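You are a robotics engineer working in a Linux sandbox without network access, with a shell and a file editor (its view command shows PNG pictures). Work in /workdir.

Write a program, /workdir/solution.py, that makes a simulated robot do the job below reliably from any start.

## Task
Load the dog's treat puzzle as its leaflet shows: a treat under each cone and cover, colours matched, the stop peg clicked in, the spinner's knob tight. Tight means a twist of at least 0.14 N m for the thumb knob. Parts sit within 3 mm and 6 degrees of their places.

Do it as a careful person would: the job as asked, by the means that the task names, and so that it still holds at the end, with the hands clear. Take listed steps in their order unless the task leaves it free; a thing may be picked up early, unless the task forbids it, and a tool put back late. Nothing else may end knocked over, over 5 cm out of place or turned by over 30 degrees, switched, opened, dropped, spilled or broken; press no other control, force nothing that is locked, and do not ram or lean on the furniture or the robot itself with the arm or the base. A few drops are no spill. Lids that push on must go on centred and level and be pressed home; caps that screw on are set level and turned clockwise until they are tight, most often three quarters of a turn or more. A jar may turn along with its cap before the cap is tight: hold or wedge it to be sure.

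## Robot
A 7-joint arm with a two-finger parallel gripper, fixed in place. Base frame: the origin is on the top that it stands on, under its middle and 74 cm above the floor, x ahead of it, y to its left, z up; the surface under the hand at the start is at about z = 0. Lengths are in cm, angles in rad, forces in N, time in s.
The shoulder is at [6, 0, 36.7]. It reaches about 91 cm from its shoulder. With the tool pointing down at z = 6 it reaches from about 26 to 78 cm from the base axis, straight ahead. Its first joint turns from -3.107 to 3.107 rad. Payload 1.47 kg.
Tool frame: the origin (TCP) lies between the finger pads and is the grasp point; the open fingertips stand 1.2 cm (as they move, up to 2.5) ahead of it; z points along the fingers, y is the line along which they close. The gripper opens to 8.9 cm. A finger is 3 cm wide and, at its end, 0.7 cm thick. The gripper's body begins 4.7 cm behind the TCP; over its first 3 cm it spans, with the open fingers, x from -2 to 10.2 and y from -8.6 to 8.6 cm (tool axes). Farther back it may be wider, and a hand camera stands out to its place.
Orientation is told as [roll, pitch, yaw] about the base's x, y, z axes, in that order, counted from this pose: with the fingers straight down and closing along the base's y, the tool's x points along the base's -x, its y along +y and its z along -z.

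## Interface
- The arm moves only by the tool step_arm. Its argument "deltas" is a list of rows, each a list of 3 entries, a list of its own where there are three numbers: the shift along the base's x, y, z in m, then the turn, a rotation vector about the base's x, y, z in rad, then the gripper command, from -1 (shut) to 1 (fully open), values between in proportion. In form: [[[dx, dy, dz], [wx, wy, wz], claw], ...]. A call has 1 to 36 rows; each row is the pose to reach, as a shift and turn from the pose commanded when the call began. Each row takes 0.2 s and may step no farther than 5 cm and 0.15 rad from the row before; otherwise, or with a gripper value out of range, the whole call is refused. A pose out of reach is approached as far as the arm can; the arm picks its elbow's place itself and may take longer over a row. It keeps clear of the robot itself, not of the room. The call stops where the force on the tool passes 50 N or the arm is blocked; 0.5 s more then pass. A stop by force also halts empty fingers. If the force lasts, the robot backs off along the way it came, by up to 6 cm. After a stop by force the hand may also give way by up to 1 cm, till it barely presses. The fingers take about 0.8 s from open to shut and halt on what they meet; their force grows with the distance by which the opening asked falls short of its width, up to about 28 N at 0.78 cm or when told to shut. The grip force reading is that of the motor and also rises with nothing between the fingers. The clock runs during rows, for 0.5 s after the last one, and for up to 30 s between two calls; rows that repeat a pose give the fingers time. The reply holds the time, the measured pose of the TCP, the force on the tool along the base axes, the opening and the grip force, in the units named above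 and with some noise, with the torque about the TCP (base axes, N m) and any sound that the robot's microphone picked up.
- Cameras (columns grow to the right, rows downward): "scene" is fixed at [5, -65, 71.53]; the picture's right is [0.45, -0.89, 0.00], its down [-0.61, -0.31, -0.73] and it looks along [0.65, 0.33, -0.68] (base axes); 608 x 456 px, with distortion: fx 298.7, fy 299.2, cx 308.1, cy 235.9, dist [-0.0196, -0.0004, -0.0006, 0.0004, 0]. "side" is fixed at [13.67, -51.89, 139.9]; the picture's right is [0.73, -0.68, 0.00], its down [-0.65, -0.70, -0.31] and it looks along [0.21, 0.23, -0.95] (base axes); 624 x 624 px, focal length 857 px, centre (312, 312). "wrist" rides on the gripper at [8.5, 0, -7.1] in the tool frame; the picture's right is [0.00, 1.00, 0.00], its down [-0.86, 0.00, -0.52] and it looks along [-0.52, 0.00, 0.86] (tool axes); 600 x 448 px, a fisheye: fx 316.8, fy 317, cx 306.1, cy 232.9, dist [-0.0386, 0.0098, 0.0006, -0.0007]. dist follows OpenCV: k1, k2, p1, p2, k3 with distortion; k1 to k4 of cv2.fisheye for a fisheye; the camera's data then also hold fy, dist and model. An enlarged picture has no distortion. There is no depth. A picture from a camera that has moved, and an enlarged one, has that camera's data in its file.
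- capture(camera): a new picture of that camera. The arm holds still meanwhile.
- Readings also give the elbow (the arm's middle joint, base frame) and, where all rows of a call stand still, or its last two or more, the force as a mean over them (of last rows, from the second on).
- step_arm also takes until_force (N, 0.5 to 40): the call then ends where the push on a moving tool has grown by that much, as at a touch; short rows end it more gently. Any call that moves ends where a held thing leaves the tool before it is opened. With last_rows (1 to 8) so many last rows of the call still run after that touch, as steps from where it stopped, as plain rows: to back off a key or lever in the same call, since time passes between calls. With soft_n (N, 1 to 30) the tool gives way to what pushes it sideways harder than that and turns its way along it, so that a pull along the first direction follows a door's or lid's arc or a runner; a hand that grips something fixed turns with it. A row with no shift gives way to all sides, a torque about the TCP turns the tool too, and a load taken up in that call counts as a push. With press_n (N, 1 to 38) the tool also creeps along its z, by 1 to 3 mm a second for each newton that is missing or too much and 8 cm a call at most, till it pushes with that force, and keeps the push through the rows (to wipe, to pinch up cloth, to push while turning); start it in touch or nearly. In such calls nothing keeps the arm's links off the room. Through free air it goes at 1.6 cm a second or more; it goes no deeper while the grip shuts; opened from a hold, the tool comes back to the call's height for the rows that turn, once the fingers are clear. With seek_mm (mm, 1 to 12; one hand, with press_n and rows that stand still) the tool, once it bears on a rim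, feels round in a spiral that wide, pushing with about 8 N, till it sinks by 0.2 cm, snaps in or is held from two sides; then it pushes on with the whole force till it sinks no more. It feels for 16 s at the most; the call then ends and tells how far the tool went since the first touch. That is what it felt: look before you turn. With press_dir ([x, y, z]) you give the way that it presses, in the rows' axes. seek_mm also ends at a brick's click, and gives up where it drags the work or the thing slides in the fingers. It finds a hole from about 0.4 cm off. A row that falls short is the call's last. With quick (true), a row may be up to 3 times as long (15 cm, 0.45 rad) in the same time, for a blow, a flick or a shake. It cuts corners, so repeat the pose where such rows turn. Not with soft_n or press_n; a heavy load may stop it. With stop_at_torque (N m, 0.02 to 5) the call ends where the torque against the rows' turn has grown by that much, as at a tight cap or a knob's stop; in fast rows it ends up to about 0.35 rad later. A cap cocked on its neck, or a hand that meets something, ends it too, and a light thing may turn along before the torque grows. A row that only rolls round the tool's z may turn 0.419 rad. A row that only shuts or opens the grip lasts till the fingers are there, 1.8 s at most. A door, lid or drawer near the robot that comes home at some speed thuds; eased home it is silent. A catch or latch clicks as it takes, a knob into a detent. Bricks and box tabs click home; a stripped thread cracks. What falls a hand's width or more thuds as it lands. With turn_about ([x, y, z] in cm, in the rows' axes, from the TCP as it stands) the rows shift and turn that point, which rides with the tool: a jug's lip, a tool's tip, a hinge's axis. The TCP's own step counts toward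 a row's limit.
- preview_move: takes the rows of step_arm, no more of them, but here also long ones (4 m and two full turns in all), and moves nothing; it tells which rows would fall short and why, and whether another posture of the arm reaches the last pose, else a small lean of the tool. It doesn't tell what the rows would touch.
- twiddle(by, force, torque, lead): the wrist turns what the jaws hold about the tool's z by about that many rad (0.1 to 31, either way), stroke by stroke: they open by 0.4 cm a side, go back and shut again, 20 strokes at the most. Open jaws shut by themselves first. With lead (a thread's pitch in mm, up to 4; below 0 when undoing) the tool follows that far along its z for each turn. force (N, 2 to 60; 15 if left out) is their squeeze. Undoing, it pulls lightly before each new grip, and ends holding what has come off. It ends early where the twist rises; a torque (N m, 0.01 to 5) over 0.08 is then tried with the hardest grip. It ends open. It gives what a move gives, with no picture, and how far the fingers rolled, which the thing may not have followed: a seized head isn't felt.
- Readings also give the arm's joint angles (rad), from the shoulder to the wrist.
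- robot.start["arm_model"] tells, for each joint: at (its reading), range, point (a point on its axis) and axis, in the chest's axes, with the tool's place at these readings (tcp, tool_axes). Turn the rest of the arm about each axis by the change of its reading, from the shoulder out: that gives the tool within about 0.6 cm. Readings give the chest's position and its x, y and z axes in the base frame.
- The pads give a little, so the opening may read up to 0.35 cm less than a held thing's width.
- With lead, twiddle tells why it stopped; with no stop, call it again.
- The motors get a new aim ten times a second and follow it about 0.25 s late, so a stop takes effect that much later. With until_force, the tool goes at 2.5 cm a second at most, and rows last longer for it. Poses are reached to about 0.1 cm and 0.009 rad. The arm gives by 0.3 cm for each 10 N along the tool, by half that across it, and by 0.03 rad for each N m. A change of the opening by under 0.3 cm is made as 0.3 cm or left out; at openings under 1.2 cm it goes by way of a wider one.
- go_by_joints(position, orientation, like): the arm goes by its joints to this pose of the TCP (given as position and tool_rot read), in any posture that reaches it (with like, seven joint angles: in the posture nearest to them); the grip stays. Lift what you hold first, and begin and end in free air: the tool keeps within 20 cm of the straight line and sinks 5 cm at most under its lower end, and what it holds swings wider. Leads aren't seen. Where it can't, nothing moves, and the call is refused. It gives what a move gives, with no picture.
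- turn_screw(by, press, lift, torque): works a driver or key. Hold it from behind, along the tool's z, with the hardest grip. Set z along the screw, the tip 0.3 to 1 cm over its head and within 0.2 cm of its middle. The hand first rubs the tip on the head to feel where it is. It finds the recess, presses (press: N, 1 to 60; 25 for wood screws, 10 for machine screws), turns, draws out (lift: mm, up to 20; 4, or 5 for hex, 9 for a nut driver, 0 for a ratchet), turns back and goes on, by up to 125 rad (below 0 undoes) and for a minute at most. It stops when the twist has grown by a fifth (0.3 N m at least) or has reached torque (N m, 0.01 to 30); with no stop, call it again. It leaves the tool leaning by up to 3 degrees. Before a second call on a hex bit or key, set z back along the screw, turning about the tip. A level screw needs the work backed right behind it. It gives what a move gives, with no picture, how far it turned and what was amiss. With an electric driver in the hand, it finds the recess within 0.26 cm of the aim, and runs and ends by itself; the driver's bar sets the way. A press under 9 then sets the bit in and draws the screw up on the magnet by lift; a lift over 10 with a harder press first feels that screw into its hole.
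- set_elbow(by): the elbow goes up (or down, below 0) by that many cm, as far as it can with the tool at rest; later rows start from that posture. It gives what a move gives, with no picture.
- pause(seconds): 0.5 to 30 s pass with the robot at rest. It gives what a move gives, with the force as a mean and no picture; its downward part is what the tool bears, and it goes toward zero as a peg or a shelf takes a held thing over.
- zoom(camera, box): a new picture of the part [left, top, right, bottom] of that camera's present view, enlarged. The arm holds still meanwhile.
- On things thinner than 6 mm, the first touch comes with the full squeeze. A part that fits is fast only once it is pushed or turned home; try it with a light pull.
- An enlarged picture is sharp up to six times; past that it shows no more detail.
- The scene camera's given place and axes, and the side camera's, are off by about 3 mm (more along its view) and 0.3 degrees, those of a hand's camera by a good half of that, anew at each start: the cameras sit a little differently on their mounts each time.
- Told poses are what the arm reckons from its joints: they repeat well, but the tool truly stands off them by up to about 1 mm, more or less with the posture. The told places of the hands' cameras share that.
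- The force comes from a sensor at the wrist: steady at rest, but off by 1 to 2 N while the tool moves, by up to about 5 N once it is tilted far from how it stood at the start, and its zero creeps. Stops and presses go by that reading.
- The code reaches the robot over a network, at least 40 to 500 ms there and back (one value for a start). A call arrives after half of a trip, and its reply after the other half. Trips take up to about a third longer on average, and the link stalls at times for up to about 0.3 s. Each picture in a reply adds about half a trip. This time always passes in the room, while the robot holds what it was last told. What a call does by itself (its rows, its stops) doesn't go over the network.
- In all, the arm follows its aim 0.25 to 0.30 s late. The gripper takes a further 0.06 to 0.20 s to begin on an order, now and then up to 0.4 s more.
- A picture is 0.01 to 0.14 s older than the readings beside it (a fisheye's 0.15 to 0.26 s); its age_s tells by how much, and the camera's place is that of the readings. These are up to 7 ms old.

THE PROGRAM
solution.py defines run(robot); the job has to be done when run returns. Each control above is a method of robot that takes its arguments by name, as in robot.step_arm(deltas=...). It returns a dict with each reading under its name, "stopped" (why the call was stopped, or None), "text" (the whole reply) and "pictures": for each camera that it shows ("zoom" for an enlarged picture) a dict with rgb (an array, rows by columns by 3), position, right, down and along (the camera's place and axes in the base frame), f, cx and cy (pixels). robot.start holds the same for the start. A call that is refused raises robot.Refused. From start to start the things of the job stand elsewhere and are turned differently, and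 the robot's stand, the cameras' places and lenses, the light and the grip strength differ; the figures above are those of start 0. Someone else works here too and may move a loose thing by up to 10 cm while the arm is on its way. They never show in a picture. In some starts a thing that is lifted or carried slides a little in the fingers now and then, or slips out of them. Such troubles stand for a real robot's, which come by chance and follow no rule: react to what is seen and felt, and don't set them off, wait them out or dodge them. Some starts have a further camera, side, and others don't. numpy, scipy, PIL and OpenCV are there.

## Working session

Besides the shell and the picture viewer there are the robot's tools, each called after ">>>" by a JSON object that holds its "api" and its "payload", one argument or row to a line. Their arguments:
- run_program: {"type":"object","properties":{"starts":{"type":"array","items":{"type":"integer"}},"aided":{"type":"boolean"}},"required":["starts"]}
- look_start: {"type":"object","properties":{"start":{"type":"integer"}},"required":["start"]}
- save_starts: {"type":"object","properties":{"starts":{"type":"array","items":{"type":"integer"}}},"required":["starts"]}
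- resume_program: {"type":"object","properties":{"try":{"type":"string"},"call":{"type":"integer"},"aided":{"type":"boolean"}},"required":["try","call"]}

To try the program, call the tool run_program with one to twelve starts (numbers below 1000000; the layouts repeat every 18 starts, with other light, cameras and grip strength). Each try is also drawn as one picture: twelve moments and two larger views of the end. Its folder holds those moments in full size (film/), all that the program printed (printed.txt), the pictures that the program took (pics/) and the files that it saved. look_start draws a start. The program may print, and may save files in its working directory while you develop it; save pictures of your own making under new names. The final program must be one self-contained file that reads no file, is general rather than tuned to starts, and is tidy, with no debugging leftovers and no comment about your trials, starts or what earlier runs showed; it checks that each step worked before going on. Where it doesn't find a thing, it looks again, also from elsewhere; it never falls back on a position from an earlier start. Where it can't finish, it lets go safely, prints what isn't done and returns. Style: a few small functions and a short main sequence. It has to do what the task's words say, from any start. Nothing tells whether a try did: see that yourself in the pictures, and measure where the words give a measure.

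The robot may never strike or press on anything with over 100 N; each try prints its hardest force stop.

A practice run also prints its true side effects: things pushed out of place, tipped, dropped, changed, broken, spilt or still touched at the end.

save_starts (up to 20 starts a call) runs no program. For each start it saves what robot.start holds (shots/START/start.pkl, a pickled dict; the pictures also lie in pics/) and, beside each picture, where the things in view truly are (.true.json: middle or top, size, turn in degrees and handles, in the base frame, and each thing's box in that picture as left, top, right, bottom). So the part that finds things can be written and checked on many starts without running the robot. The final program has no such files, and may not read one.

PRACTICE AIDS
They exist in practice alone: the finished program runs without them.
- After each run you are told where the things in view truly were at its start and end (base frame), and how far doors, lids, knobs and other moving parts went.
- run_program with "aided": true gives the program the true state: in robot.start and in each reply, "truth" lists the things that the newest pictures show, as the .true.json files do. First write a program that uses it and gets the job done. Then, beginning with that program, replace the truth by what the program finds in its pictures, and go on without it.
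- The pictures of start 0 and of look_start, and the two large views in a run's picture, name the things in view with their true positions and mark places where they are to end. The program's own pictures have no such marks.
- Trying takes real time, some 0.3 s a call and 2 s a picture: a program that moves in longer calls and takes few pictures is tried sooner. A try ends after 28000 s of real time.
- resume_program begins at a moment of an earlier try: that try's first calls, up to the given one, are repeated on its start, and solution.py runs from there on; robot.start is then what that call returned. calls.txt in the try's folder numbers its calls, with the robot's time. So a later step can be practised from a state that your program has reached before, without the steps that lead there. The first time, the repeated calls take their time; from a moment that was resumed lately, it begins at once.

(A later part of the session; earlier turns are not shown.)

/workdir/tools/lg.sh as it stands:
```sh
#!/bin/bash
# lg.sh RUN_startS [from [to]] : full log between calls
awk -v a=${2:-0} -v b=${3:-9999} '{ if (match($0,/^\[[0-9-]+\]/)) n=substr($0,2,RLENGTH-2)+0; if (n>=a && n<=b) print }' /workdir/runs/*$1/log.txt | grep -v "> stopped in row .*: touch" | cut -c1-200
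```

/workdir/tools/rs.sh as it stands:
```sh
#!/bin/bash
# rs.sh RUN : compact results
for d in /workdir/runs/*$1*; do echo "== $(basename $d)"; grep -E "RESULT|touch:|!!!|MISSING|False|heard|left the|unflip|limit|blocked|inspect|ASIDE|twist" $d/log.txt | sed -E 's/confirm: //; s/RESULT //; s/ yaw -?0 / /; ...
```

>>> {"api": "run_program", "payload": {
  "starts": [11,13,14,15,16,17],
  "aided": true
}}

```text
start 11: the program ran to its end; ended at 814 s after 318 calls; force stops 0; side effects: none; picture: runs/030_start11/film.png
truly, at the start (base frame, cm): puzzle board middle [46.4, -12.2, 2.8], turned 119.0 degrees; liver treat middle [69.1, -20.7, 0.8], turned 112.0 degrees; liver treat middle [73.2, -16.0, 0.8], turned 146.0 degrees; liver treat middle [79.8, -18.7, 0.8], turned -176.0 degrees; liver treat middle [62.4, -28.4, 0.8], turned -77.0 degrees; liver treat middle [74.3, -28.6, 0.8], turned -39.0 degrees; wooden cone middle [63.1, -42.1, 2.6], turned 120.0 degrees; wooden cone middle [70.3, -38.2, 2.6], turned 164.0 degrees; wooden cone middle [57.8, -36.6, 2.6], turned 167.0 degrees; sliding cover middle [38.9, 22.1, 1.7], turned 143.0 degrees; sliding cover middle [31.7, 10.6, 1.7], turned 113.0 degrees; bone spinner middle [19.9, -1.3, 0.8], turned 121.0 degrees; stop peg middle [29.8, 3.4, 1.6], turned 148.0 degrees; thumb knob middle [23.2, 12.9, 1.4], turned 151.0 degrees; puzzle leaflet middle [29.0, -33.2, 13.3], turned 138.0 degrees
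truly, at the end (base frame, cm): puzzle board middle [46.2, -12.4, 2.8], turned 120.0 degrees; liver treat middle [53.4, -12.4, 1.7], turned 155.0 degrees; liver treat middle [46.2, -25.7, 1.7], turned 130.0 degrees; liver treat middle [41.6, -18.0, 1.7], turned 173.0 degrees; liver treat middle [57.5, -19.2, 1.7], turned -48.0 degrees; liver treat middle [48.7, -19.1, 1.7], turned -49.0 degrees; wooden cone middle [46.2, -25.8, 5.3], turned 124.0 degrees; wooden cone middle [41.7, -18.0, 5.3], turned 163.0 degrees; wooden cone middle [48.8, -19.1, 5.3], turned 170.0 degrees; sliding cover middle [57.5, -19.3, 4.4], turned 120.0 degrees; sliding cover middle [53.4, -12.3, 4.4], turned 120.0 degrees; bone spinner middle [38.1, -7.3, 3.5], turned -62.0 degrees; stop peg middle [49.0, -4.8, 3.1], turned 172.0 degrees; thumb knob middle [38.1, -7.3, 5.8], turned 108.0 degrees; puzzle leaflet middle [29.0, -33.3, 13.3], turned 138.0 degrees
Trying again: it found no way there; nothing moved.

start 13: the program ran to its end; ended at 733 s after 280 calls; force stops 0; side effects: none; picture: runs/030_start13/film.png
truly, at the start (base frame, cm): puzzle board middle [24.2, -38.9, 2.8], turned -95.0 degrees; liver treat middle [10.4, -15.9, 0.8], turned -86.0 degrees; liver treat middle [17.8, -17.1, 0.8], turned -48.0 degrees; liver treat middle [23.5, -4.5, 0.8], turned -5.0 degrees; liver treat middle [31.3, -15.4, 0.8], turned 51.0 degrees; liver treat middle [23.2, -16.7, 0.8], turned 75.0 degrees; wooden cone middle [35.0, -9.7, 2.6], turned -90.0 degrees; wooden cone middle [22.6, 2.7, 2.6], turned -80.0 degrees; wooden cone middle [38.1, -17.7, 2.6], turned -81.0 degrees; sliding cover middle [22.2, -75.9, 1.7], turned -106.0 degrees; sliding cover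 middle [5.9, -57.6, 1.7], turned -123.0 degrees; bone spinner middle [37.8, -63.3, 0.8], turned -74.0 degrees; stop peg middle [26.4, -62.7, 1.6], turned -126.0 degrees; thumb knob middle [17.7, -65.5, 1.4], turned -99.0 degrees; puzzle leaflet middle [54.7, -28.2, 13.3], turned -82.0 degrees
truly, at the end (base frame, cm): puzzle board middle [31.5, -39.8, 2.8], turned -94.0 degrees; liver treat middle [39.1, -28.9, 1.7], turned -66.0 degrees; liver treat middle [25.6, -35.6, 1.7], turned 7.0 degrees; liver treat middle [33.1, -32.8, 1.7], turned -8.0 degrees; liver treat middle [26.2, -27.9, 1.7], turned 29.0 degrees; liver treat middle [38.5, -37.7, 1.7], turned 75.0 degrees; wooden cone middle [39.1, -28.9, 5.3], turned -124.0 degrees; wooden cone middle [38.4, -37.8, 5.3], turned -141.0 degrees; wooden cone middle [33.2, -32.9, 5.3], turned -100.0 degrees; sliding cover middle [26.1, -27.9, 4.4], turned -94.0 degrees; sliding cover middle [25.5, -35.8, 4.4], turned -94.0 degrees; bone spinner middle [35.4, -48.6, 3.5], turned -94.0 degrees; stop peg middle [24.9, -44.5, 3.1], turned -54.0 degrees; thumb knob middle [35.3, -48.6, 5.8], turned 91.0 degrees; puzzle leaflet middle [54.7, -28.2, 13.3], turned -82.0 degrees

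start 14: the program ran to its end; ended at 1008 s after 445 calls; force stops 1, the hardest at 53 N; side effects: none; picture: runs/030_start14/film.png
truly, at the start (base frame, cm): puzzle board middle [28.5, 13.2, 2.8], turned -88.0 degrees; liver treat middle [11.9, 34.3, 0.8], turned -72.0 degrees; liver treat middle [19.2, 36.4, 0.8], turned -18.0 degrees; liver treat middle [20.0, 47.7, 0.8], turned -6.0 degrees; liver treat middle [25.4, 34.6, 0.8], turned 26.0 degrees; liver treat middle [13.2, 27.0, 0.8], turned 66.0 degrees; wooden cone middle [41.5, 37.7, 2.6], turned -112.0 degrees; wooden cone middle [32.9, 41.3, 2.6], turned -86.0 degrees; wooden cone middle [32.3, 34.3, 2.6], turned -82.0 degrees; sliding cover middle [14.9, -24.1, 1.7], turned -93.0 degrees; sliding cover middle [17.2, -11.6, 1.7], turned -122.0 degrees; bone spinner middle [41.1, -13.8, 0.8], turned -95.0 degrees; stop peg middle [27.4, -12.3, 1.6], turned -77.0 degrees; thumb knob middle [32.0, -19.4, 1.4], turned -114.0 degrees; puzzle leaflet middle [58.8, 5.2, 13.3], turned -96.0 degrees
truly, at the end (base frame, cm): puzzle board middle [28.5, 13.2, 2.8], turned -88.0 degrees; liver treat middle [34.9, 24.9, 1.7], turned -100.0 degrees; liver treat middle [21.9, 24.3, 1.7], turned -92.0 degrees; liver treat middle [29.4, 20.3, 1.7], turned -34.0 degrees; liver treat middle [22.1, 16.6, 1.7], turned 13.0 degrees; liver treat middle [35.2, 15.9, 1.7], turned -2.0 degrees; wooden cone middle [41.5, 37.7, 2.6], turned -112.0 degrees; wooden cone middle [32.9, 41.3, 2.6], turned -86.0 degrees; wooden cone middle [32.3, 34.3, 2.6], turned -82.0 degrees; sliding cover middle [21.9, 24.5, 4.4], turned -88.0 degrees; sliding cover middle [22.1, 16.5, 4.4], turned -88.0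 degrees; bone spinner middle [41.1, -13.8, 0.8], turned -95.0 degrees; stop peg middle [22.6, 7.7, 3.6], turned -36.0 degrees; thumb knob middle [32.0, -19.4, 1.4], turned -114.0 degrees; puzzle leaflet middle [58.8, 5.2, 13.3], turned -96.0 degrees
Trying again: the treat slipped out of the fingers.
Trying again: the stop peg did not click in.
Trying again: the stop peg did not click in.
Trying again: the stop peg did not click in.
Trying again: the stop peg did not click in.
Trying again: the stop peg could not be gripped again.
Stopped: the stop peg did not click in. Not in place: stop peg, purple cone, blue cone, red cone, spinner, thumb knob.

start 15: the program ran to its end; ended at 781 s after 294 calls; force stops 0; side effects: none; picture: runs/030_start15/film.png
truly, at the start (base frame, cm): puzzle board middle [54.3, -13.9, 2.8], turned -46.0 degrees; liver treat middle [28.9, -7.4, 0.8], turned -44.0 degrees; liver treat middle [27.7, -0.2, 0.8], turned -34.0 degrees; liver treat middle [22.7, 4.1, 0.8], turned 50.0 degrees; liver treat middle [37.2, -2.3, 0.8], turned 77.0 degrees; liver treat middle [33.9, 4.2, 0.8], turned 127.0 degrees; wooden cone middle [35.5, 14.8, 2.6], turned -26.0 degrees; wooden cone middle [24.8, 13.6, 2.6], turned -25.0 degrees; wooden cone middle [38.8, 7.5, 2.6], turned -52.0 degrees; sliding cover middle [66.2, -50.0, 1.7], turned -57.0 degrees; sliding cover middle [50.0, -40.4, 1.7], turned -61.0 degrees; bone spinner middle [81.5, -27.0, 0.8], turned -64.0 degrees; stop peg middle [67.7, -31.7, 1.6], turned -25.0 degrees; thumb knob middle [77.1, -40.9, 1.4], turned -62.0 degrees
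truly, at the end (base frame, cm): puzzle board middle [54.3, -13.9, 2.8], turned -46.0 degrees; liver treat middle [50.1, -8.1, 1.7], turned -43.0 degrees; liver treat middle [51.1, -0.9, 1.7], turned -29.0 degrees; liver treat middle [57.5, -7.2, 1.7], turned 11.0 degrees; liver treat middle [47.5, -15.7, 1.7], turned 149.0 degrees; liver treat middle [41.9, -9.9, 1.7], turned 168.0 degrees; wooden cone middle [51.2, -0.9, 5.3], turned -50.0 degrees; wooden cone middle [57.5, -7.3, 5.3], turned -61.0 degrees; wooden cone middle [50.2, -8.0, 5.3], turned -77.0 degrees; sliding cover middle [41.8, -9.9, 4.4], turned -46.0 degrees; sliding cover middle [47.4, -15.6, 4.4], turned -46.0 degrees; bone spinner middle [63.5, -16.9, 3.5], turned -46.0 degrees; stop peg middle [53.5, -21.9, 3.1], turned -53.0 degrees; thumb knob middle [63.5, -16.9, 5.8], turned -47.0 degrees; puzzle leaflet middle [64.6, 10.3, 13.3], turned -51.0 degrees

start 16: the program ran to its end; ended at 453 s after 221 calls; force stops 1, the hardest at 51 N; side effects: none; picture: runs/030_start16/film.png
truly, at the start (base frame, cm): puzzle board middle [26.1, 21.1, 2.8], turned -78.0 degrees; liver treat middle [18.0, 43.6, 0.8], turned -51.0 degrees; liver treat middle [8.6, 48.1, 0.8], turned -86.0 degrees; liver treat middle [14.5, 58.3, 0.8], turned -21.0 degrees; liver treat middle [25.6, 43.4, 0.8], turned 21.0 degrees; liver treat middle [20.6, 51.2, 0.8], turned 43.0 degrees; wooden cone middle [42.1, 49.5, 2.6], turned -112.0 degrees; wooden cone middle [29.1, 60.5, 2.6], turned -114.0 degrees; wooden cone middle [32.4, 47.6, 2.6], turned -76.0 degrees; sliding cover middle [18.4, -12.4, 1.7], turned -105.0 degrees; sliding cover middle [21.2, -3.6, 1.7], turned -93.0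 degrees; bone spinner middle [35.5, -9.5, 0.8], turned -89.0 degrees; stop peg middle [31.9, -0.3, 1.6], turned -81.0 degrees; thumb knob middle [29.3, -11.6, 1.4], turned -86.0 degrees; puzzle leaflet middle [53.8, 11.9, 13.3], turned -89.0 degrees
truly, at the end (base frame, cm): puzzle board middle [26.1, 21.1, 2.8], turned -78.0 degrees; liver treat middle [17.6, 30.9, 1.7], turned -112.0 degrees; liver treat middle [30.2, 33.8, 1.7], turned -113.0 degrees; liver treat middle [25.8, 28.3, 1.7], turned -50.0 degrees; liver treat middle [32.1, 25.1, 1.7], turned -14.0 degrees; liver treat middle [19.4, 23.3, 1.7], turned -20.0 degrees; wooden cone middle [42.1, 49.5, 2.6], turned -112.0 degrees; wooden cone middle [29.1, 60.5, 2.6], turned -114.0 degrees; wooden cone middle [32.4, 47.6, 2.6], turned -76.0 degrees; sliding cover middle [17.5, 31.1, 4.4], turned -78.0 degrees; sliding cover middle [19.3, 23.1, 4.4], turned -78.0 degrees; bone spinner middle [35.5, -9.5, 0.8], turned -89.0 degrees; stop peg middle [21.3, 14.8, 3.6], turned -85.0 degrees; thumb knob middle [29.3, -11.6, 1.4], turned -86.0 degrees; puzzle leaflet middle [53.8, 11.9, 13.3], turned -89.0 degrees
Trying again: the green cover is not in its place.
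Trying again: the stop peg did not click in.
Trying again: there is no way to grip the stop peg.
Trying again: there is no way to grip the stop peg.
Trying again: there is no way to grip the stop peg.
Trying again: there is no way to grip the stop peg.
Stopped: there is no way to grip the stop peg. Not in place: stop peg, purple cone, blue cone, red cone, spinner, thumb knob.

start 17: the program ran to its end; ended at 629 s after 307 calls; force stops 0; side effects: none; picture: runs/030_start17/film.png
truly, at the start (base frame, cm): puzzle board middle [52.6, -19.4, 2.8], turned -46.0 degrees; liver treat middle [31.7, -6.4, 0.8], turned -53.0 degrees; liver treat middle [25.2, -14.0, 0.8], turned -11.0 degrees; liver treat middle [22.5, -8.4, 0.8], turned 9.0 degrees; liver treat middle [46.6, 1.5, 0.8], turned 52.0 degrees; liver treat middle [30.2, 8.0, 0.8], turned 130.0 degrees; wooden cone middle [51.0, 7.6, 2.6], turned -40.0 degrees; wooden cone middle [37.5, 14.4, 2.6], turned -19.0 degrees; wooden cone middle [40.3, 4.3, 2.6], turned -37.0 degrees; sliding cover middle [67.7, -50.1, 1.7], turned -16.0 degrees; sliding cover middle [50.8, -41.4, 1.7], turned -57.0 degrees; bone spinner middle [82.1, -24.8, 0.8], turned -68.0 degrees; stop peg middle [65.9, -37.2, 1.6], turned -26.0 degrees; thumb knob middle [77.9, -37.1, 1.4], turned -44.0 degrees
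truly, at the end (base frame, cm): puzzle board middle [52.1, -19.4, 2.8], turned -47.0 degrees; liver treat middle [45.0, -21.0, 1.7], turned 8.0 degrees; liver treat middle [55.4, -13.0, 1.7], turned 8.0 degrees; liver treat middle [49.3, -6.3, 1.7], turned 15.0 degrees; liver treat middle [39.7, -15.2, 1.7], turned 167.0 degrees; liver treat middle [48.3, -13.5, 1.7], turned 21.0 degrees; wooden cone middle [51.0, 7.6, 2.6], turned -40.0 degrees; wooden cone middle [37.5, 14.4, 2.6], turned -19.0 degrees; wooden cone middle [40.3, 4.3, 2.6], turned -37.0 degrees; sliding cover middle [39.8, -15.1, 4.4], turned -47.0 degrees; sliding cover middle [45.1, -21.0, 4.4], turned -47.0 degrees; bone spinner middle [82.1, -24.8, 0.8], turned -68.0 degrees; stop peg middle [51.5, -27.1, 3.8], turned 152.0 degrees; thumb knob middle [77.9, -37.1, 1.4], turned -44.0 degrees; puzzle leaflet middle [67.9, 12.3, 13.3], turned -41.0 degrees
Trying again: the yellow cover is not in its place.
Trying again: the stop peg slipped out of the fingers.
Trying again: the stop peg is not in its place.
Trying again: there is no way to grip the stop peg.
Trying again: there is no way to grip the stop peg.
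Trying again: there is no way to grip the stop peg.
Stopped: there is no way to grip the stop peg. Not in place: stop peg, purple cone, blue cone, red cone, spinner, thumb knob.
```

```bash
cd /workdir; for s in 14 16 17; do n=$(grep -m1 "grip: stop peg True" runs/030_start$s/log.txt | sed 's/\].*//; s/\[//'); echo "=== $s"; tools/lg.sh 030_start$s $n $((n+62)) | sed -E 's/ M \[.*//' | cut -c1-170 | head -52; done
```

```text
=== 14
[224] grip: stop peg True gap 2.67 f 24.4 r25 psi -0.1 lean -30 t=538.9
[227] check_board: True (n168 s0.93 e0.035) err [ 0.06 -0.1 ] -0.2
[229] lower: 1.10 (tool z 5.8)
[230]   > the tool went since the first touch: [-0.05, 0.06, -0.21] | stopped in row 8: it sank and bears again, or is held from two sides F [-0.3, -0.4, 4.5]
[231] push: 6 z 6.60 F [-0.9, 0.3, 7.4]
[232] push: 9 z 6.59 F [-0.6, 1.9, 8.3]
[233] push: 12 z 6.33 F [0.2, -0.2, 9.6]
[234] push: 15 z 6.28 F [-0.5, 0.1, 16.2]
[235] push: 18 z 6.23 F [-1.0, -0.1, 20.4]
[236] push: 21 z 6.23 F [-0.9, -0.2, 20.5]
[237] push: 24 z 6.15 F [-1.0, 1.3, 26.7]
[238] push: 27 z 6.15 F [-0.9, 1.3, 26.6]
[239] push: 18 z 6.15 F [1.0, 1.6, 12.2]
[240] push: 4 z 6.31 F [2.5, -0.1, 0.4]
[245] check_board: True (n427 s0.93 e0.050) err [-0.05 -0.13] -0.1
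[245] measure: stop peg  (n56 s1.00 e0.012) err [-0.04 -0.05 -0.48]
[245] confirm: seen [0.01 0.03] RESULT stop peg [0.09 0.01 0.48] yaw 0 tilt 0 t=587.6 BAD
[251] touch: 0.60 F [ 0.1 -0.1  0.6] psi 0.1 lean -29
[252] push: 6 z 8.06 F [-0.7, -0.1, 11.6]
[253] push: 9 z 8.07 F [1.9, -0.2, 3.9]
[254] push: 12 z 7.99 F [-0.5, 1.2, 17.3]
[255] push: 15 z 7.99 F [1.0, 1.7, 15.2]
[256] push: 18 z 7.98 F [-0.4, 0.4, 19.4]
[257] push: 21 z 7.97 F [-0.5, 1.3, 23.1]
[258] push: 24 z 7.96 F [1.0, -1.3, 23.0]
[259] push: 27 z 7.94 F [-2.0, 0.9, 31.9]
[260] push: 30 z 7.94 F [0.8, 0.1, 26.8]
[261] push: 33 z 7.91 F [-0.7, -0.4, 38.4]
[262] push: 36 z 7.91 F [0.1, 1.2, 35.0]
[263] push: 39 z 7.90 F [-1.3, 0.6, 43.4]
[264] push: 42 z 7.89 F [-0.7, 0.9, 39.4]
[265]   > stopped in row 5: the force on the tool passed its limit at 53 N (the readings are from after the stop) F [0.1, 0.8, 6.3]
[265] push: 45 z 7.98 F [0.1, 0.8, 6.3]
[266] push: 48 z 7.97 F [-3.2, 1.3, 22.7]
[267] push: 14 z 7.98 F [1.8, -0.5, 5.4]
[268] push: 1 z 8.10 F [0.5, 0.7, 0.2]
[269] !!! Trying again: the stop peg did not click in.
[272] check_board: True (n447 s0.97 e0.048) err [-0.03 -0.11] -0.1
[272] measure: stop peg  (n43 s1.00 e0.018) err [ 0.12 -0.04 -0.48] TILT 5
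[277] measure: stop peg  (n79 s1.00 e0.015) err [ 0.09  0.03 -0.48] TILT 5
[280] grip: stop peg True gap 2.76 f 25.3 r19 psi -2.0 lean 30 t=672.4
[282] lower: 0.03 (tool z 5.8)
[286] check_board: True (n74 s1.00 e0.014) err [ 0.03 -0.08] 0.0
[286] measure: stop peg  (n56 s1.00 e0.013) err [ 0.07 -0.05 -0.58] TILT 4
[286] confirm: seen [-0.05  0.15] RESULT stop peg [-0.01  0.12  0.58] yaw 0 tilt 4 t=679.9 BAD
=== 16
[162] grip: stop peg True gap 2.68 f 23.9 r26 psi 0.1 lean -22 t=328.0
[165] check_board: True (n212 s0.89 e0.058) err [-0.08 -0.05] 0.1
[167] lower: 0.99 (tool z 5.7)
[168]   > the tool went since the first touch: [0.08, -0.07, -0.01] | stopped in row 8: it sank and bears again, or is held from two sides F [-0.7, -0.1, 4.1]
[169] push: 6 z 6.52 F [-1.1, -1.1, 10.1]
[170] push: 9 z 6.52 F [-0.8, 1.1, 6.2]
[171] push: 12 z 6.29 F [-0.8, 0.4, 10.5]
[172] push: 15 z 6.24 F [-0.3, -0.9, 18.5]
[173] push: 18 z 6.24 F [-0.4, -0.9, 18.4]
[174] push: 21 z 6.16 F [-0.9, -1.4, 23.5]
[175] push: 24 z 6.15 F [-0.9, 0.5, 25.0]
[176] push: 27 z 6.11 F [-1.1, 0.4, 28.5]
[177] push: 20 z 6.11 F [0.7, 2.1, 10.0]
[178] push: 2 z 6.34 F [2.9, 1.5, -2.8]
[183] check_board: True (n453 s0.89 e0.050) err [-0.1  -0.02] 0.2
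[183] measure: stop peg  (n56 s1.00 e0.020) err [-0.08 -0.09 -0.58]
[183] confirm: seen [0.09 0.06] RESULT stop peg [0.04 0.08 0.58] yaw -0 tilt 1 t=375.1 BAD
[189] touch: 0.65 F [-0.2  0.2  0.1] psi 0.0 lean -29
[190] push: 6 z 8.08 F [0.4, -0.1, 10.0]
[191] push: 9 z 8.08 F [0.0, 2.0, 7.3]
[192] push: 12 z 8.03 F [1.3, 0.0, 14.4]
[193] push: 15 z 8.02 F [-0.2, 0.7, 15.0]
[194] push: 18 z 7.98 F [0.6, -0.8, 22.1]
[195] push: 21 z 7.99 F [-0.4, 1.6, 18.7]
[196] push: 24 z 7.94 F [-0.1, -1.0, 30.3]
[197] push: 27 z 7.95 F [0.8, 0.1, 22.8]
[198] push: 30 z 7.93 F [-2.1, -0.5, 34.6]
[199] push: 33 z 7.93 F [-0.1, -0.2, 34.3]
[200] push: 36 z 7.92 F [-0.4, -0.7, 38.3]
[201] push: 39 z 7.91 F [-0.4, -0.4, 38.0]
[202] push: 42 z 7.90 F [-0.9, -0.3, 45.9]
[203] push: 45 z 7.89 F [-0.8, -0.1, 45.5]
[204]   > stopped in row 5: the force on the tool passed its limit at 51 N (the readings are from after the stop) F [0.0, -0.5, 5.2]
[204] push: 48 z 7.98 F [0.0, -0.5, 5.2]
[205] push: 1 z 8.09 F [-0.1, 0.1, -0.1]
[206] !!! Trying again: the stop peg did not click in.
[208]   > out of reach, approached as far as the arm can: row 3 (row 3: joint 1, 7 at its end (1 is at the shoulder) F [0.2, 0.9, -0.5]
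[210] check_board: True (n250 s1.00 e0.028) err [-0.1  -0.21] 0.2
[210] measure: stop peg  (n48 s1.00 e0.032) err [-0.08 -0.03 -0.48] TILT 6
[210] grip TROUBLE there is no way to grip the stop peg 
[210] !!! Trying again: there is no way to grip the stop peg.
[214] check_board: True (n479 s0.90 e0.050) err [-0.06 -0.  ] 0.1
[214] measure: stop peg  (n47 s1.00 e0.027) err [-0.01  0.1  -0.48] TILT 6
[214] grip TROUBLE there is no way to grip the stop peg 
[214] !!! Trying again: there is no way to grip the stop peg.
[216] check_board: True (n478 s0.89 e0.052) err [-0.06  0.  ] 0.2
[216] measure: stop peg  (n50 s1.00 e0.024) err [-0.02  0.11 -0.48] TILT 6
[216] grip TROUBLE there is no way to grip the stop peg 
[216] !!! Trying again: there is no way to grip the stop peg.
[218] check_board: True (n458 s0.87 e0.050) err [-0.05 -0.03] 0.2
[218] measure: stop peg  (n45 s1.00 e0.022) err [ 0.03  0.09 -0.48] TILT 6
[218] grip TROUBLE there is no way to grip the stop peg 
=== 17
[179] grip: stop peg True gap 2.68 f 23.9 r70 psi 0.0 lean 8 t=343.1
[182] check_board: True (n363 s0.99 e0.032) err [-0.09 -0.12] 0.0
[183]   > stopped in row 1: the held thing left the tool F [0.4, -0.5, -0.5]
[183] lower TROUBLE the stop peg slipped out of the fingers 
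[183] !!! Trying again: the stop peg slipped out of the fingers.
[184] travel: FLIPPED [-0.54 49.96 12.74 -0.   -0.52  0.  ] q [-0.25  0.43 -0.14  2.18  2.21 -0.04 -2.03]
[185] check_board: True (n262 s1.00 e0.023) err [-0.11 -0.05] -0.1
[185] measure: stop peg  (n44 s0.79 e0.073) err [-0.06 -0.3  -0.68] TILT 36
[188] unflip: q [-0.35 -0.51 -0.04  2.64 -0.06  0.5   0.04]
[190] measure: stop peg  (n61 s0.79 e0.080) err [-0.42 -0.06 -0.68] TILT 36
[193] grip: stop peg True gap 3.0 f 27.8 r54 psi -0.3 lean -0 t=369.8
[196] check_board: True (n284 s0.97 e0.035) err [-0.09 -0.1 ] -0.0
[198] lower: 0.44 (tool z 5.8)
[199]   > the tool went since the first touch: [0.03, 0.21, -0.6] | stopped in row 8: it sank and bears again, or is held from two sides F [0.9, -0.2, 0.6]
[203] check_board: True (n234 s0.91 e0.033) err [-0.1  -0.06] -0.1
[203] measure: stop peg  (n41 s0.75 e0.079) err [ 0.06  0.1  -0.68] TILT 34
[203] confirm TROUBLE the stop peg is not in its place (n41 s0.75 e0.079)
[203] !!! Trying again: the stop peg is not in its place.
[206] measure: stop peg  (n49 s0.72 e0.100) err [-0.13  0.35 -0.68] TILT 34
[209] grip: stop peg True gap 3.08 f 27.9 r54 psi -0.8 lean -0 t=413.4
[220] travel: FLIPPED [-0.52 45.93 16.22 -0.01 -0.79  0.  ] q [ 0.07  0.19 -0.56  2.46  3.    0.27 -2.89]
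[221] inspect: stop peg at [ 52.06 -26.68] (n104 s0.70 e0.108)(n235 s0.82 e0.073)(n242 s0.94 e0.047) known [ 51.9  -27.07   3.62] q2.0 tilt 30 err [-0.1   0.03 -0.18] TIL
[224] unflip: q [-0.39 -0.5  -0.01  2.64  0.    0.5  -0.01]
[226] measure: stop peg  (n77 s1.00 e0.021) err [-0.16  0.1  -0.18] TILT 34
[229] grip: stop peg True gap 2.84 f 27.7 r53 psi 1.4 lean 0 t=456.9
[240] travel: FLIPPED [-0.53 45.98 16.2   0.01 -0.79 -0.  ] q [ 0.03  0.19 -0.53  2.46  3.01  0.27 -2.92]
[241] inspect: stop peg at [ 51.81 -27.08] (n238 s0.93 e0.049)(n106 s0.65 e0.120)(n97 s0.67 e0.112) known [ 51.81 -27.02   3.79] q2.0 tilt 151 err [-0.09 -0.02 -0.01] TIL
[241] grip TROUBLE there is no way to grip the stop peg 
[241] !!! Trying again: there is no way to grip the stop peg.
```

```bash
cd /workdir; grep -E "^\[(20[89]|21[0-3]|22[7-9]|23[0-3])\]" runs/030_start17/log.txt | cut -c1-200; sed -n '228,234p' runs/030_start17/calls.txt | cut -c1-250; python tools/vw.py 30 30.17/185:45 30.17/226:80 30.17/241:45; N=99 tools/rs.sh 030 | grep -vE "seen .*(cone|spinner|knob)|went since|snap|peg|twist" | cut -c1-130
```

```text
[209] grip: stop peg True gap 3.08 f 27.9 r54 psi -0.8 lean -0 t=413.4
[210]   > stopped in row 3: touch F [0.3, 0.0, -0.2] M [0.02, 0.03, 0.0] gap 3.08
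[229] grip: stop peg True gap 2.84 f 27.7 r53 psi 1.4 lean 0 t=456.9
[230]   > stopped in row 2: touch F [0.7, -0.6, 0.0] M [0.0, -0.02, 0.0] gap 2.84
228 455.7 s step_arm
229 456.9 s step_arm
230 457.9 s step_arm
231 459.0 s step_arm
232 460.6 s step_arm
233 461.8 s step_arm
234 463.2 s step_arm
== 030_start11
[29] seen [ 0.03 -0.18] treat [-0. -0.11 -0. ]
[44] seen [ 0.29 -0.25] treat [ 0.22 -0.33 -0. ] BAD
[47] unflip: q [-0.29 -0.5 -0.01 2.64 -0. 0.5 0. ]
[51] touch: -0.04 F [-0.1 -0.2 0.6] psi 0.0 lean -0
[56] seen [-0.03 -0.02] treat [-0.03 0.04 -0. ]
[71] seen [ 0.09 -0.01] treat [ 0.02 0.04 -0. ]
[79] grip: treat False gap 3.97 f 0.0 r76 psi -0.0 lean 22
[87] inspect: treat at [ 79.87 -18.66] (n214 s1.00 e0.034)(n185 s0.87 e0.066)(n195 s0.92 e0.058) known [ 73.36 -15.93 0.8 ] q1.1 e
[102] unflip: q [-0.28 -0.51 -0.01 2.64 -0.01 0.5 0.01]
[104] seen [ 0.17 -0.21] treat [ 0.09 -0.21 -0. ]
[109] touch: -0.05 F [0.1 0.3 1.1] psi 0.1 lean -0
[114] seen [0.02 0.02] treat [-0.12 0.03 -0. ]
[129] seen [ 0.15 -0.09] treat [ 0.01 -0.09 -0. ]
[132] unflip: q [-0.29 -0.5 0. 2.65 -0.02 0.49 0.02]
[156] seen [-0.18 0. ] yellow cover [-0.14 -0.15 0.01]
[180] seen [ 0.01 -0. ] green cover [ 0.06 -0.01 0.01] yaw 1
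[183] unflip: q [-0.29 -0.5 -0.01 2.64 -0.01 0.5 0.01]
[258] > the forearm leant on something, up to 147 N | hardest press of base, trunk or arm so far: 147 N | stopped in row 1: the ar
[259] > the forearm leant on something, up to 17 N | hardest press of base, trunk or arm so far: 147 N | stopped in row 3: the arm
[261] !!! Trying again: it found no way there; nothing moved.
[268] put_aside: ASIDE [ 0.58 38.78 7.86 0.61 -0.97 0. ]
[297] put_aside: ASIDE [ 0.59 40. 8.42 0. 0.27 0. ]
== 030_start13
[24] check_board: False (n476 s0.80 e0.096)(n475 s0.80 e0.096)(n475 s0.80 e0.096) err [-0.03 0.05] -0.1
[33] seen [ 0.13 -0.01] treat [-0. 0.08 0. ]
[48] seen [-0.3 -0.09] treat [-0.47 -0.09 0. ] BAD
[53] touch: -0.01 F [0.1 0.2 0.1] psi 1.3 lean -0
[58] seen [-0.12 -0. ] treat [-0.28 0.02 0. ]
[73] seen [ 0.14 -0.16] treat [ 0.11 -0.18 0. ]
[76] unflip: q [-0.99 -0.5 -0.01 2.64 -0.03 0.51 0.02]
[80] touch: 0.01 F [-0.4 0.1 1. ] psi -0.0 lean -0
[85] seen [-0.04 -0.02] treat [-0.09 -0.09 0. ]
[100] seen [-0.18 0.13] treat [-0.19 0.13 0. ]
[105] touch: 0.02 F [0.2 0.5 0.5] psi 0.1 lean 0
[110] seen [-0.08 0.09] treat [-0.08 0.04 0. ]
[125] seen [ 0.1 -0.04] treat [0.1 0.02 0. ]
[128] unflip: q [-1.01 -0.5 0.01 2.64 0.02 0.51 -0.02]
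[152] seen [-0.07 0. ] yellow cover [ 0.01 -0.02 0.01]
[177] seen [-0.02 0. ] green cover [-0.07 -0.06 0.01]
== 030_start14
[35] seen [ 0.16 -0.08] treat [ 0.18 -0.01 -0. ]
[52] seen [-0.31 -0.09] treat [-0.32 0.03 -0. ] BAD
[58] touch: 0.22 F [ 0.2 -0.2 0.3] psi -0.5 lean -11
[62] seen [-0.29 -0.07] treat [-0.42 -0.07 -0. ] BAD
[68] touch: 0.19 F [0.5 0. 0.8] psi -0.5 lean -11
[74] seen [-0.03 -0.08] treat [-0.12 -0.08 -0. ]
[82] > stopped in row 7: the held thing left the tool F [-0.1, 0.4, -0.1]
[82] !!! Trying again: the treat slipped out of the fingers.
[84] measure: treat MISSING (n16 s0.31 e0.217) err [7.32 3.56 0. ]
[86] measure: treat MISSING (n15 s0.29 e0.222) err [7.29 3.55 0. ]
[89] measure: treat MISSING (n14 s0.27 e0.229) err [ 7.32 3.53 -0. ]
[98] inspect: treat at [26.25 38.06] (n186 s0.88 e0.061)(n198 s0.93 e0.054)(n177 s0.83 e0.072) known [13.11 26.77 0.8 ] q1.0 err [
[102] unflip: q [ 0.58 -0.5 -0.06 2.64 -0.05 0.51 0.04]
[116] seen [ 0.02 -0.04] treat [-0.07 -0.15 -0. ]
[132] seen [0.08 0.05] treat [ 0.04 -0.01 -0. ]
[141] grip: treat False gap 4.03 f 0.0 r35 psi 0.1 lean -0
[150] inspect: treat at [11.92 34.18] (n192 s0.90 e0.055)(n182 s0.85 e0.065)(n190 s0.90 e0.066) known [18.94 36.01 0.8 ] q2.0 err 
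[153] unflip: q [ 0.52 -0.5 0. 2.64 0.02 0.5 -0.02]
[167] seen [0.08 0.06] treat [ 0.03 0. -0. ]
[192] seen [-0.1 0. ] yellow cover [-0.02 -0. 0.01]
[218] seen [-0.04 0. ] green cover [-0.02 -0.08 0.01]
[251] touch: 0.60 F [ 0.1 -0.1 0.6] psi 0.1 lean -29
[265] > stopped in row 5: the force on the tool passed its limit at 53 N (the readings are from after the stop) F [0.1, 0.8, 6.3]
[292] touch: 0.60 F [ 0. -0.1 0.3] psi 0.1 lean -29
[334] touch: 0.65 F [0.1 0.1 0.4] psi 0.1 lean -29
[375] touch: 0.60 F [-0.2 0. 0.6] psi 0.1 lean -29
[424] touch: 0.64 F [-0.2 0.1 0.2] psi 0.1 lean -29
== 030_start15
[29] seen [0.05 0.08] treat [ 0.01 0.06 -0. ]
[44] seen [ 0.16 -0. ] treat [ 0.07 0.06 -0. ]
[47] unflip: q [-0.27 -0.51 -0.01 2.64 -0.01 0.5 0.01]
[61] seen [ 0.12 -0.18] treat [ 0.12 -0.26 -0. ]
[66] touch: -0.06 F [0.5 0. 0.2] psi -0.0 lean -0
[71] seen [ 0.01 -0.11] treat [-0.09 -0.19 -0. ]
[86] seen [-0.03 0.16] treat [-0.1 0.16 -0. ]
[101] seen [ 0.29 -0.13] treat [ 0.21 -0.07 -0. ]
[106] touch: -0.07 F [ 0. -0.3 0.6] psi 0.4 lean -0
[111] seen [ 0.01 -0.11] treat [-0.07 -0.07 -0. ]
[136] seen [-0.15 0. ] yellow cover [-0.06 -0.01 0.01]
[160] seen [-0.06 -0. ] green cover [-0.07 0.06 0.01]
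[275] put_aside: ASIDE [-0.75 58.38 8. 0. -0.78 -0. ]
== 030_start16
[31] seen [ 0.16 -0.11] treat [ 0.15 -0.08 -0. ]
[47] seen [0.04 0.07] treat [-0.04 0.1 -0. ]
[62] seen [-0.04 0.02] treat [-0.11 0. -0. ]
[77] seen [-0.04 -0.12] treat [-0.17 -0.1 -0. ]
[92] seen [ 0.01 -0.03] treat [-0.07 -0.15 -0. ]
[117] seen [-0.08 0. ] yellow cover [-0.07 -0.13 0.01]
[142] !!! Trying again: the green cover is not in its place.
[155] seen [ 0.11 -0. ] green cover [ 0.13 -0.04 0.01]
[189] touch: 0.65 F [-0.2 0.2 0.1] psi 0.0 lean -29
[204] > stopped in row 5: the force on the tool passed its limit at 51 N (the readings are from after the stop) F [0.0, -0.5, 5.2]
== 030_start17
[31] seen [ 0.09 -0.12] treat [ 0.08 -0.15 -0. ]
[46] seen [-0. -0.02] treat [-0.14 -0.02 -0. ]
[49] unflip: q [-0.39 -0.5 -0. 2.64 -0.01 0.51 0.01]
[56] grip: treat False gap 3.92 f 0.0 r25 psi -0.1 lean -8
[64] inspect: treat at [30.09 7.9 ] (n189 s0.88 e0.054)(n190 s0.89 e0.059)(n186 s0.87 e0.053) known [22.31 -8.44 0.8 ] q1.0 err [-
[80] seen [ 0.1 -0.06] treat [ 0.05 -0.05 -0. ]
[95] seen [ 0.09 -0.03] treat [-0.02 -0.05 -0. ]
[110] seen [0.06 0. ] treat [-0.07 -0.07 -0. ]
[136] !!! Trying again: the yellow cover is not in its place.
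[149] seen [0.01 0. ] yellow cover [ 0.08 -0.01 0.01]
[173] seen [-0.03 0. ] green cover [ 0. -0.01 0.01] yaw 1
[183] > stopped in row 1: the held thing left the tool F [0.4, -0.5, -0.5]
[188] unflip: q [-0.35 -0.51 -0.04 2.64 -0.06 0.5 0.04]
[224] unflip: q [-0.39 -0.5 -0.01 2.64 0. 0.5 -0.01]
[243] unflip: q [-0.36 -0.51 -0.04 2.64 -0.04 0.5 0.02]
[264] unflip: q [-0.39 -0.5 -0.01 2.63 -0.01 0.51 0. ]
[286] unflip: q [-0.39 -0.5 -0. 2.64 -0.01 0.51 0.01]
```

```bash
cd /workdir; awk '{ if (match($0,/^\[[0-9-]+\]/)) n=substr($0,2,RLENGTH-2)+0; if (n>=244 && n<=300) print }' runs/030_start11/log.txt | cut -c1-330; sed -n '254,264p' runs/030_start11/calls.txt; grep -h FLIPPED runs/030*/log.txt | cut -c1-130 | head -20; ls runs/030_start11/film | head -20
```

```text
[245]   > stopped in row 14: touch F [0.2, -0.5, -0.2] M [0.11, 0.04, 0.03] gap 2.75
[245] lower: -0.04 (tool z 8.4)
[249] check_board: True (n259 s0.89 e0.062) err [0.01 0.04] 0.3
[249] measure: red cone  (n133 s0.98 e0.030) err [-0.01  0.07  0.02]
[249] confirm: seen [-0.05 -0.07] RESULT red cone [-0.12 -0.13 -0.02] yaw 0 tilt 0 t=508.1
[253] measure: spinner  (n147 s0.95 e0.034) err [0.04 0.01 0.  ] yaw 0.1
[256] grip: spinner True gap 3.09 f 26.4 r15 psi 2.3 lean 56 t=522.6
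[258]   > the forearm leant on something, up to 147 N | hardest press of base, trunk or arm so far: 147 N | stopped in row 1: the arm was blocked (forearm on something outside) F [1.6, -1.0, 0.0] M [0.04, 0.13, 0.06] gap 3.09
[259]   > the forearm leant on something, up to 17 N | hardest press of base, trunk or arm so far: 147 N | stopped in row 3: the arm was blocked F [1.4, -0.8, -0.2] M [0.05, 0.13, 0.05] gap 3.09
[260]   > the forearm leant on something, up to 19 N | hardest press of base, trunk or arm so far: 147 N F [0.6, -0.2, -1.0] M [0.07, 0.01, 0.02] gap 3.09
[261]   > hardest press of base, trunk or arm so far: 147 N F [0.6, -0.4, -0.9] M [0.07, 0.02, 0.04] gap 3.09
[261] !!! Trying again: it found no way there; nothing moved.
[262]   > hardest press of base, trunk or arm so far: 147 N F [0.5, -0.4, -0.9] M [0.07, 0.02, 0.04] gap 3.09
[263]   > hardest press of base, trunk or arm so far: 147 N F [1.7, -0.1, -0.3] M [0.04, 0.14, 0.15] gap 3.09
[264]   > hardest press of base, trunk or arm so far: 147 N F [1.6, -0.2, -0.5] M [0.07, 0.11, 0.14] gap 3.09
[265]   > hardest press of base, trunk or arm so far: 147 N F [1.7, 0.0, -0.3] M [0.03, 0.14, 0.14] gap 3.09
[266]   > hardest press of base, trunk or arm so far: 147 N | stopped in row 11: touch F [1.7, -0.3, 0.6] M [0.07, 0.1, 0.14] gap 3.09
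[266] lower: -0.01 (tool z 2.9)
[267]   > hardest press of base, trunk or arm so far: 147 N F [1.6, 0.0, -0.4] M [0.07, 0.11, 0.13] gap 3.8
[268]   > hardest press of base, trunk or arm so far: 147 N F [1.5, -0.1, 0.0] M [0.04, 0.11, 0.11] gap 3.8
[268] put_aside: ASIDE [ 0.58 38.78  7.86  0.61 -0.97  0.  ]
[269]   > hardest press of base, trunk or arm so far: 147 N F [1.5, -0.1, 0.1] M [0.04, 0.12, 0.12] gap 4.47
[270]   > hardest press of base, trunk or arm so far: 147 N F [0.7, -0.9, -0.3] M [0.13, 0.12, 0.01] gap 4.47
[271] measure: spinner  (n150 s0.99 e0.033) err [0.03 0.05 0.  ] yaw -0.0
[272]   > hardest press of base, trunk or arm so far: 147 N F [0.3, -0.9, -0.4] M [0.13, 0.07, 0.02] gap 4.47
[273]   > hardest press of base, trunk or arm so far: 147 N F [0.6, -0.8, -0.5] M [0.12, 0.11, 0.02] gap 4.47
[274]   > hardest press of base, trunk or arm so far: 147 N F [0.9, -0.8, -0.3] M [0.11, 0.13, 0.02] gap 3.09
[274] grip: spinner True gap 3.09 f 28.1 r40 psi 0.6 lean -0 t=568.9
[275]   > hardest press of base, trunk or arm so far: 147 N F [0.5, -0.9, -0.9] M [0.14, 0.1, 0.01] gap 3.09
[276]   > hardest press of base, trunk or arm so far: 147 N F [0.6, -0.8, -0.4] M [0.13, 0.12, 0.02] gap 3.09
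[277] check_board: True (n129 s0.92 e0.034) err [ 0.04 -0.02] 0.3
[278]   > hardest press of base, trunk or arm so far: 147 N F [0.6, -0.9, -0.6] M [0.13, 0.12, 0.02] gap 3.09
[279]   > hardest press of base, trunk or arm so far: 147 N | stopped in row 16: touch F [0.1, -1.4, -1.0] M [0.09, 0.08, 0.01] gap 3.09
[279] lower: 1.42 (tool z 5.8)
[280]   > the tool went since the first touch: [-0.01, -0.16, -0.17] | hardest press of base, trunk or arm so far: 147 N | stopped in row 8: it sank and bears again, or is held from two sides F [-0.6, -3.0, 0.2] M [0.11, 0.08, 0.01] gap 3.09
[281]   > hardest press of base, trunk or arm so far: 147 N F [0.5, -0.8, -0.6] M [0.12, 0.09, 0.01] gap 3.8
[282]   > hardest press of base, trunk or arm so far: 147 N F [0.4, -0.9, -0.3] M [0.14, 0.08, 0.01] gap 3.8
[283]   > hardest press of base, trunk or arm so far: 147 N F [0.3, -0.1, -0.1] M [0.06, 0.04, 0.0] gap 3.8
[284]   > hardest press of base, trunk or arm so far: 147 N F [0.8, -0.1, -0.4] M [0.05, 0.09, 0.02] gap 3.8
[285] check_board: True (n188 s0.85 e0.065) err [-0.04 -0.02] -0.6
[285] measure: spinner  (n127 s0.96 e0.030) err [0.04 0.05 0.02] yaw 0.1
[285] confirm: seen [ 0.02 -0.11] RESULT spinner [ 0.05 -0.09 -0.02] yaw -3 tilt 0 t=602.0
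[286]   > hardest press of base, trunk or arm so far: 147 N F [1.0, -0.1, -0.5] M [0.07, 0.11, 0.03] gap 4.68
[287]   > hardest press of base, trunk or arm so far: 147 N F [0.5, -1.2, -0.3] M [0.15, 0.11, -0.01] gap 4.68
[288] measure: thumb knob  (n90 s1.00 e0.026) err [ 0.1  -0.03  0.  ]
[289]   > hardest press of base, trunk or arm so far: 147 N F [0.3, -0.9, -0.5] M [0.11, 0.1, 0.0] gap 4.68
[290]   > hardest press of base, trunk or arm so far: 147 N F [0.2, -1.1, -0.1] M [0.15, 0.06, 0.0] gap 4.68
[291]   > hardest press of base, trunk or arm so far: 147 N F [0.1, -1.2, 0.8] M [0.13, 0.07, -0.01] gap 3.28
[291] grip: thumb knob True gap 3.28 f 25.9 r22 psi 0.0 lean -15 t=614.9
[292]   > hardest press of base, trunk or arm so far: 147 N F [0.7, -1.2, -0.6] M [0.16, 0.14, -0.02] gap 3.28
[293]   > hardest press of base, trunk or arm so far: 147 N F [0.6, -1.2, -0.4] M [0.16, 0.12, -0.03] gap 3.28
[294]   > hardest press of base, trunk or arm so far: 147 N F [0.6, -1.4, -0.5] M [0.18, 0.11, -0.02] gap 3.28
[295]   > hardest press of base, trunk or arm so far: 147 N | stopped in row 11: touch F [0.6, -1.2, -0.1] M [0.18, 0.1, -0.02] gap 3.28
[295] lower: 0.01 (tool z 3.4)
[296]   > hardest press of base, trunk or arm so far: 147 N F [0.6, -1.3, -0.3] M [0.17, 0.13, -0.02] gap 3.99
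[297]   > hardest press of base, trunk or arm so far: 147 N F [0.7, -1.3, -0.5] M [0.17, 0.15, -0.03] gap 3.99
[297] put_aside: ASIDE [ 0.59 40.    8.42  0.    0.27  0.  ]
[298]   > hardest press of base, trunk or arm so far: 147 N F [0.8, -1.3, -0.4] M [0.18, 0.15, -0.03] gap 4.72
[299]   > hardest press of base, trunk or arm so far: 147 N F [0.7, -0.9, -0.3] M [0.13, 0.12, 0.01] gap 4.72
[300] measure: thumb knob  (n81 s1.00 e0.023) err [0.08 0.06 0.  ]
254 518.6 s step_arm
255 521.3 s step_arm
256 522.6 s step_arm
257 525.4 s step_arm
258 530.1 s step_arm
259 533.1 s step_arm
260 538.5 s step_arm
261 540.4 s step_arm
262 543.3 s step_arm
263 549.2 s step_arm
264 551.1 s step_arm
[43] travel: FLIPPED [-0.25 45.72 11.35  0.   -0.52 -0.  ] q [ 0.23  0.39 -0.35  2.29  2.48  0.06 -2.29]
[95] travel: FLIPPED [-0.46 39.63  9.94 -0.07 -0.38  0.  ] q [ 0.22  0.35 -0.44  2.47  2.1   0.02 -1.74]
[128] travel: FLIPPED [-0.57 44.1  11.27  0.   -0.52  0.01] q [-2.54 -0.56  2.17  2.46  2.15  0.33 -1.71]
[179] travel: FLIPPED [-0.25 45.65 13.97  0.   -0.52 -0.  ] q [ 0.16  0.31 -0.25  2.31  2.36 -0.03 -2.18]
[72] travel: FLIPPED [-0.85 39.52 11.25 -0.43 -0.53  0.  ] q [-0.42  0.23 -0.45  2.53 -2.18  0.14  2.59]
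[124] travel: FLIPPED [-0.72 40.39 11.3  -0.   -0.52  0.  ] q [-1.4   0.3   0.55  2.47 -2.62  0.11  2.41]
[97] travel: FLIPPED [ 0.87 36.46 13.91  1.01 -1.04  0.  ] q [ 0.88  0.29 -0.51  2.62  1.53  1.18 -2.85]
[149] travel: FLIPPED [ 1.71 32.46 13.93 -1.51 -1.05  0.  ] q [ 1.87  0.98  0.54  2.09  1.95 -1.51  0.05]
[43] travel: FLIPPED [-0.36 40.82 11.33 -0.   -0.52  0.  ] q [ 0.09  0.28 -0.35  2.43  2.78  0.08 -2.63]
[45] travel: FLIPPED [-0.49 41.49 11.27  0.01 -0.52 -0.  ] q [ 0.2   0.33 -0.55  2.44  2.56  0.12 -2.34]
[184] travel: FLIPPED [-0.54 49.96 12.74 -0.   -0.52  0.  ] q [-0.25  0.43 -0.14  2.18  2.21 -0.04 -2.03]
[220] travel: FLIPPED [-0.52 45.93 16.22 -0.01 -0.79  0.  ] q [ 0.07  0.19 -0.56  2.46  3.    0.27 -2.89]
[240] travel: FLIPPED [-0.53 45.98 16.2   0.01 -0.79 -0.  ] q [ 0.03  0.19 -0.53  2.46  3.01  0.27 -2.92]
[261] travel: FLIPPED [-0.53 45.71 16.11 -0.   -0.79  0.01] q [-0.09  0.17 -0.41  2.46  3.02  0.27 -2.95]
[283] travel: FLIPPED [-0.53 45.76 16.28 -0.   -0.79 -0.  ] q [-0.07  0.17 -0.43  2.46  3.06  0.26 -2.98]
[305] travel: FLIPPED [-0.53 45.55 16.19  0.   -0.79 -0.01] q [-0.08  0.17 -0.42  2.47  3.06  0.27 -3.  ]
00_0s.png
01_26s.png
02_66s.png
03_96s.png
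04_125s.png
05_159s.png
06_226s.png
07_285s.png
08_356s.png
09_458s.png
10_635s.png
11_814s.png
```

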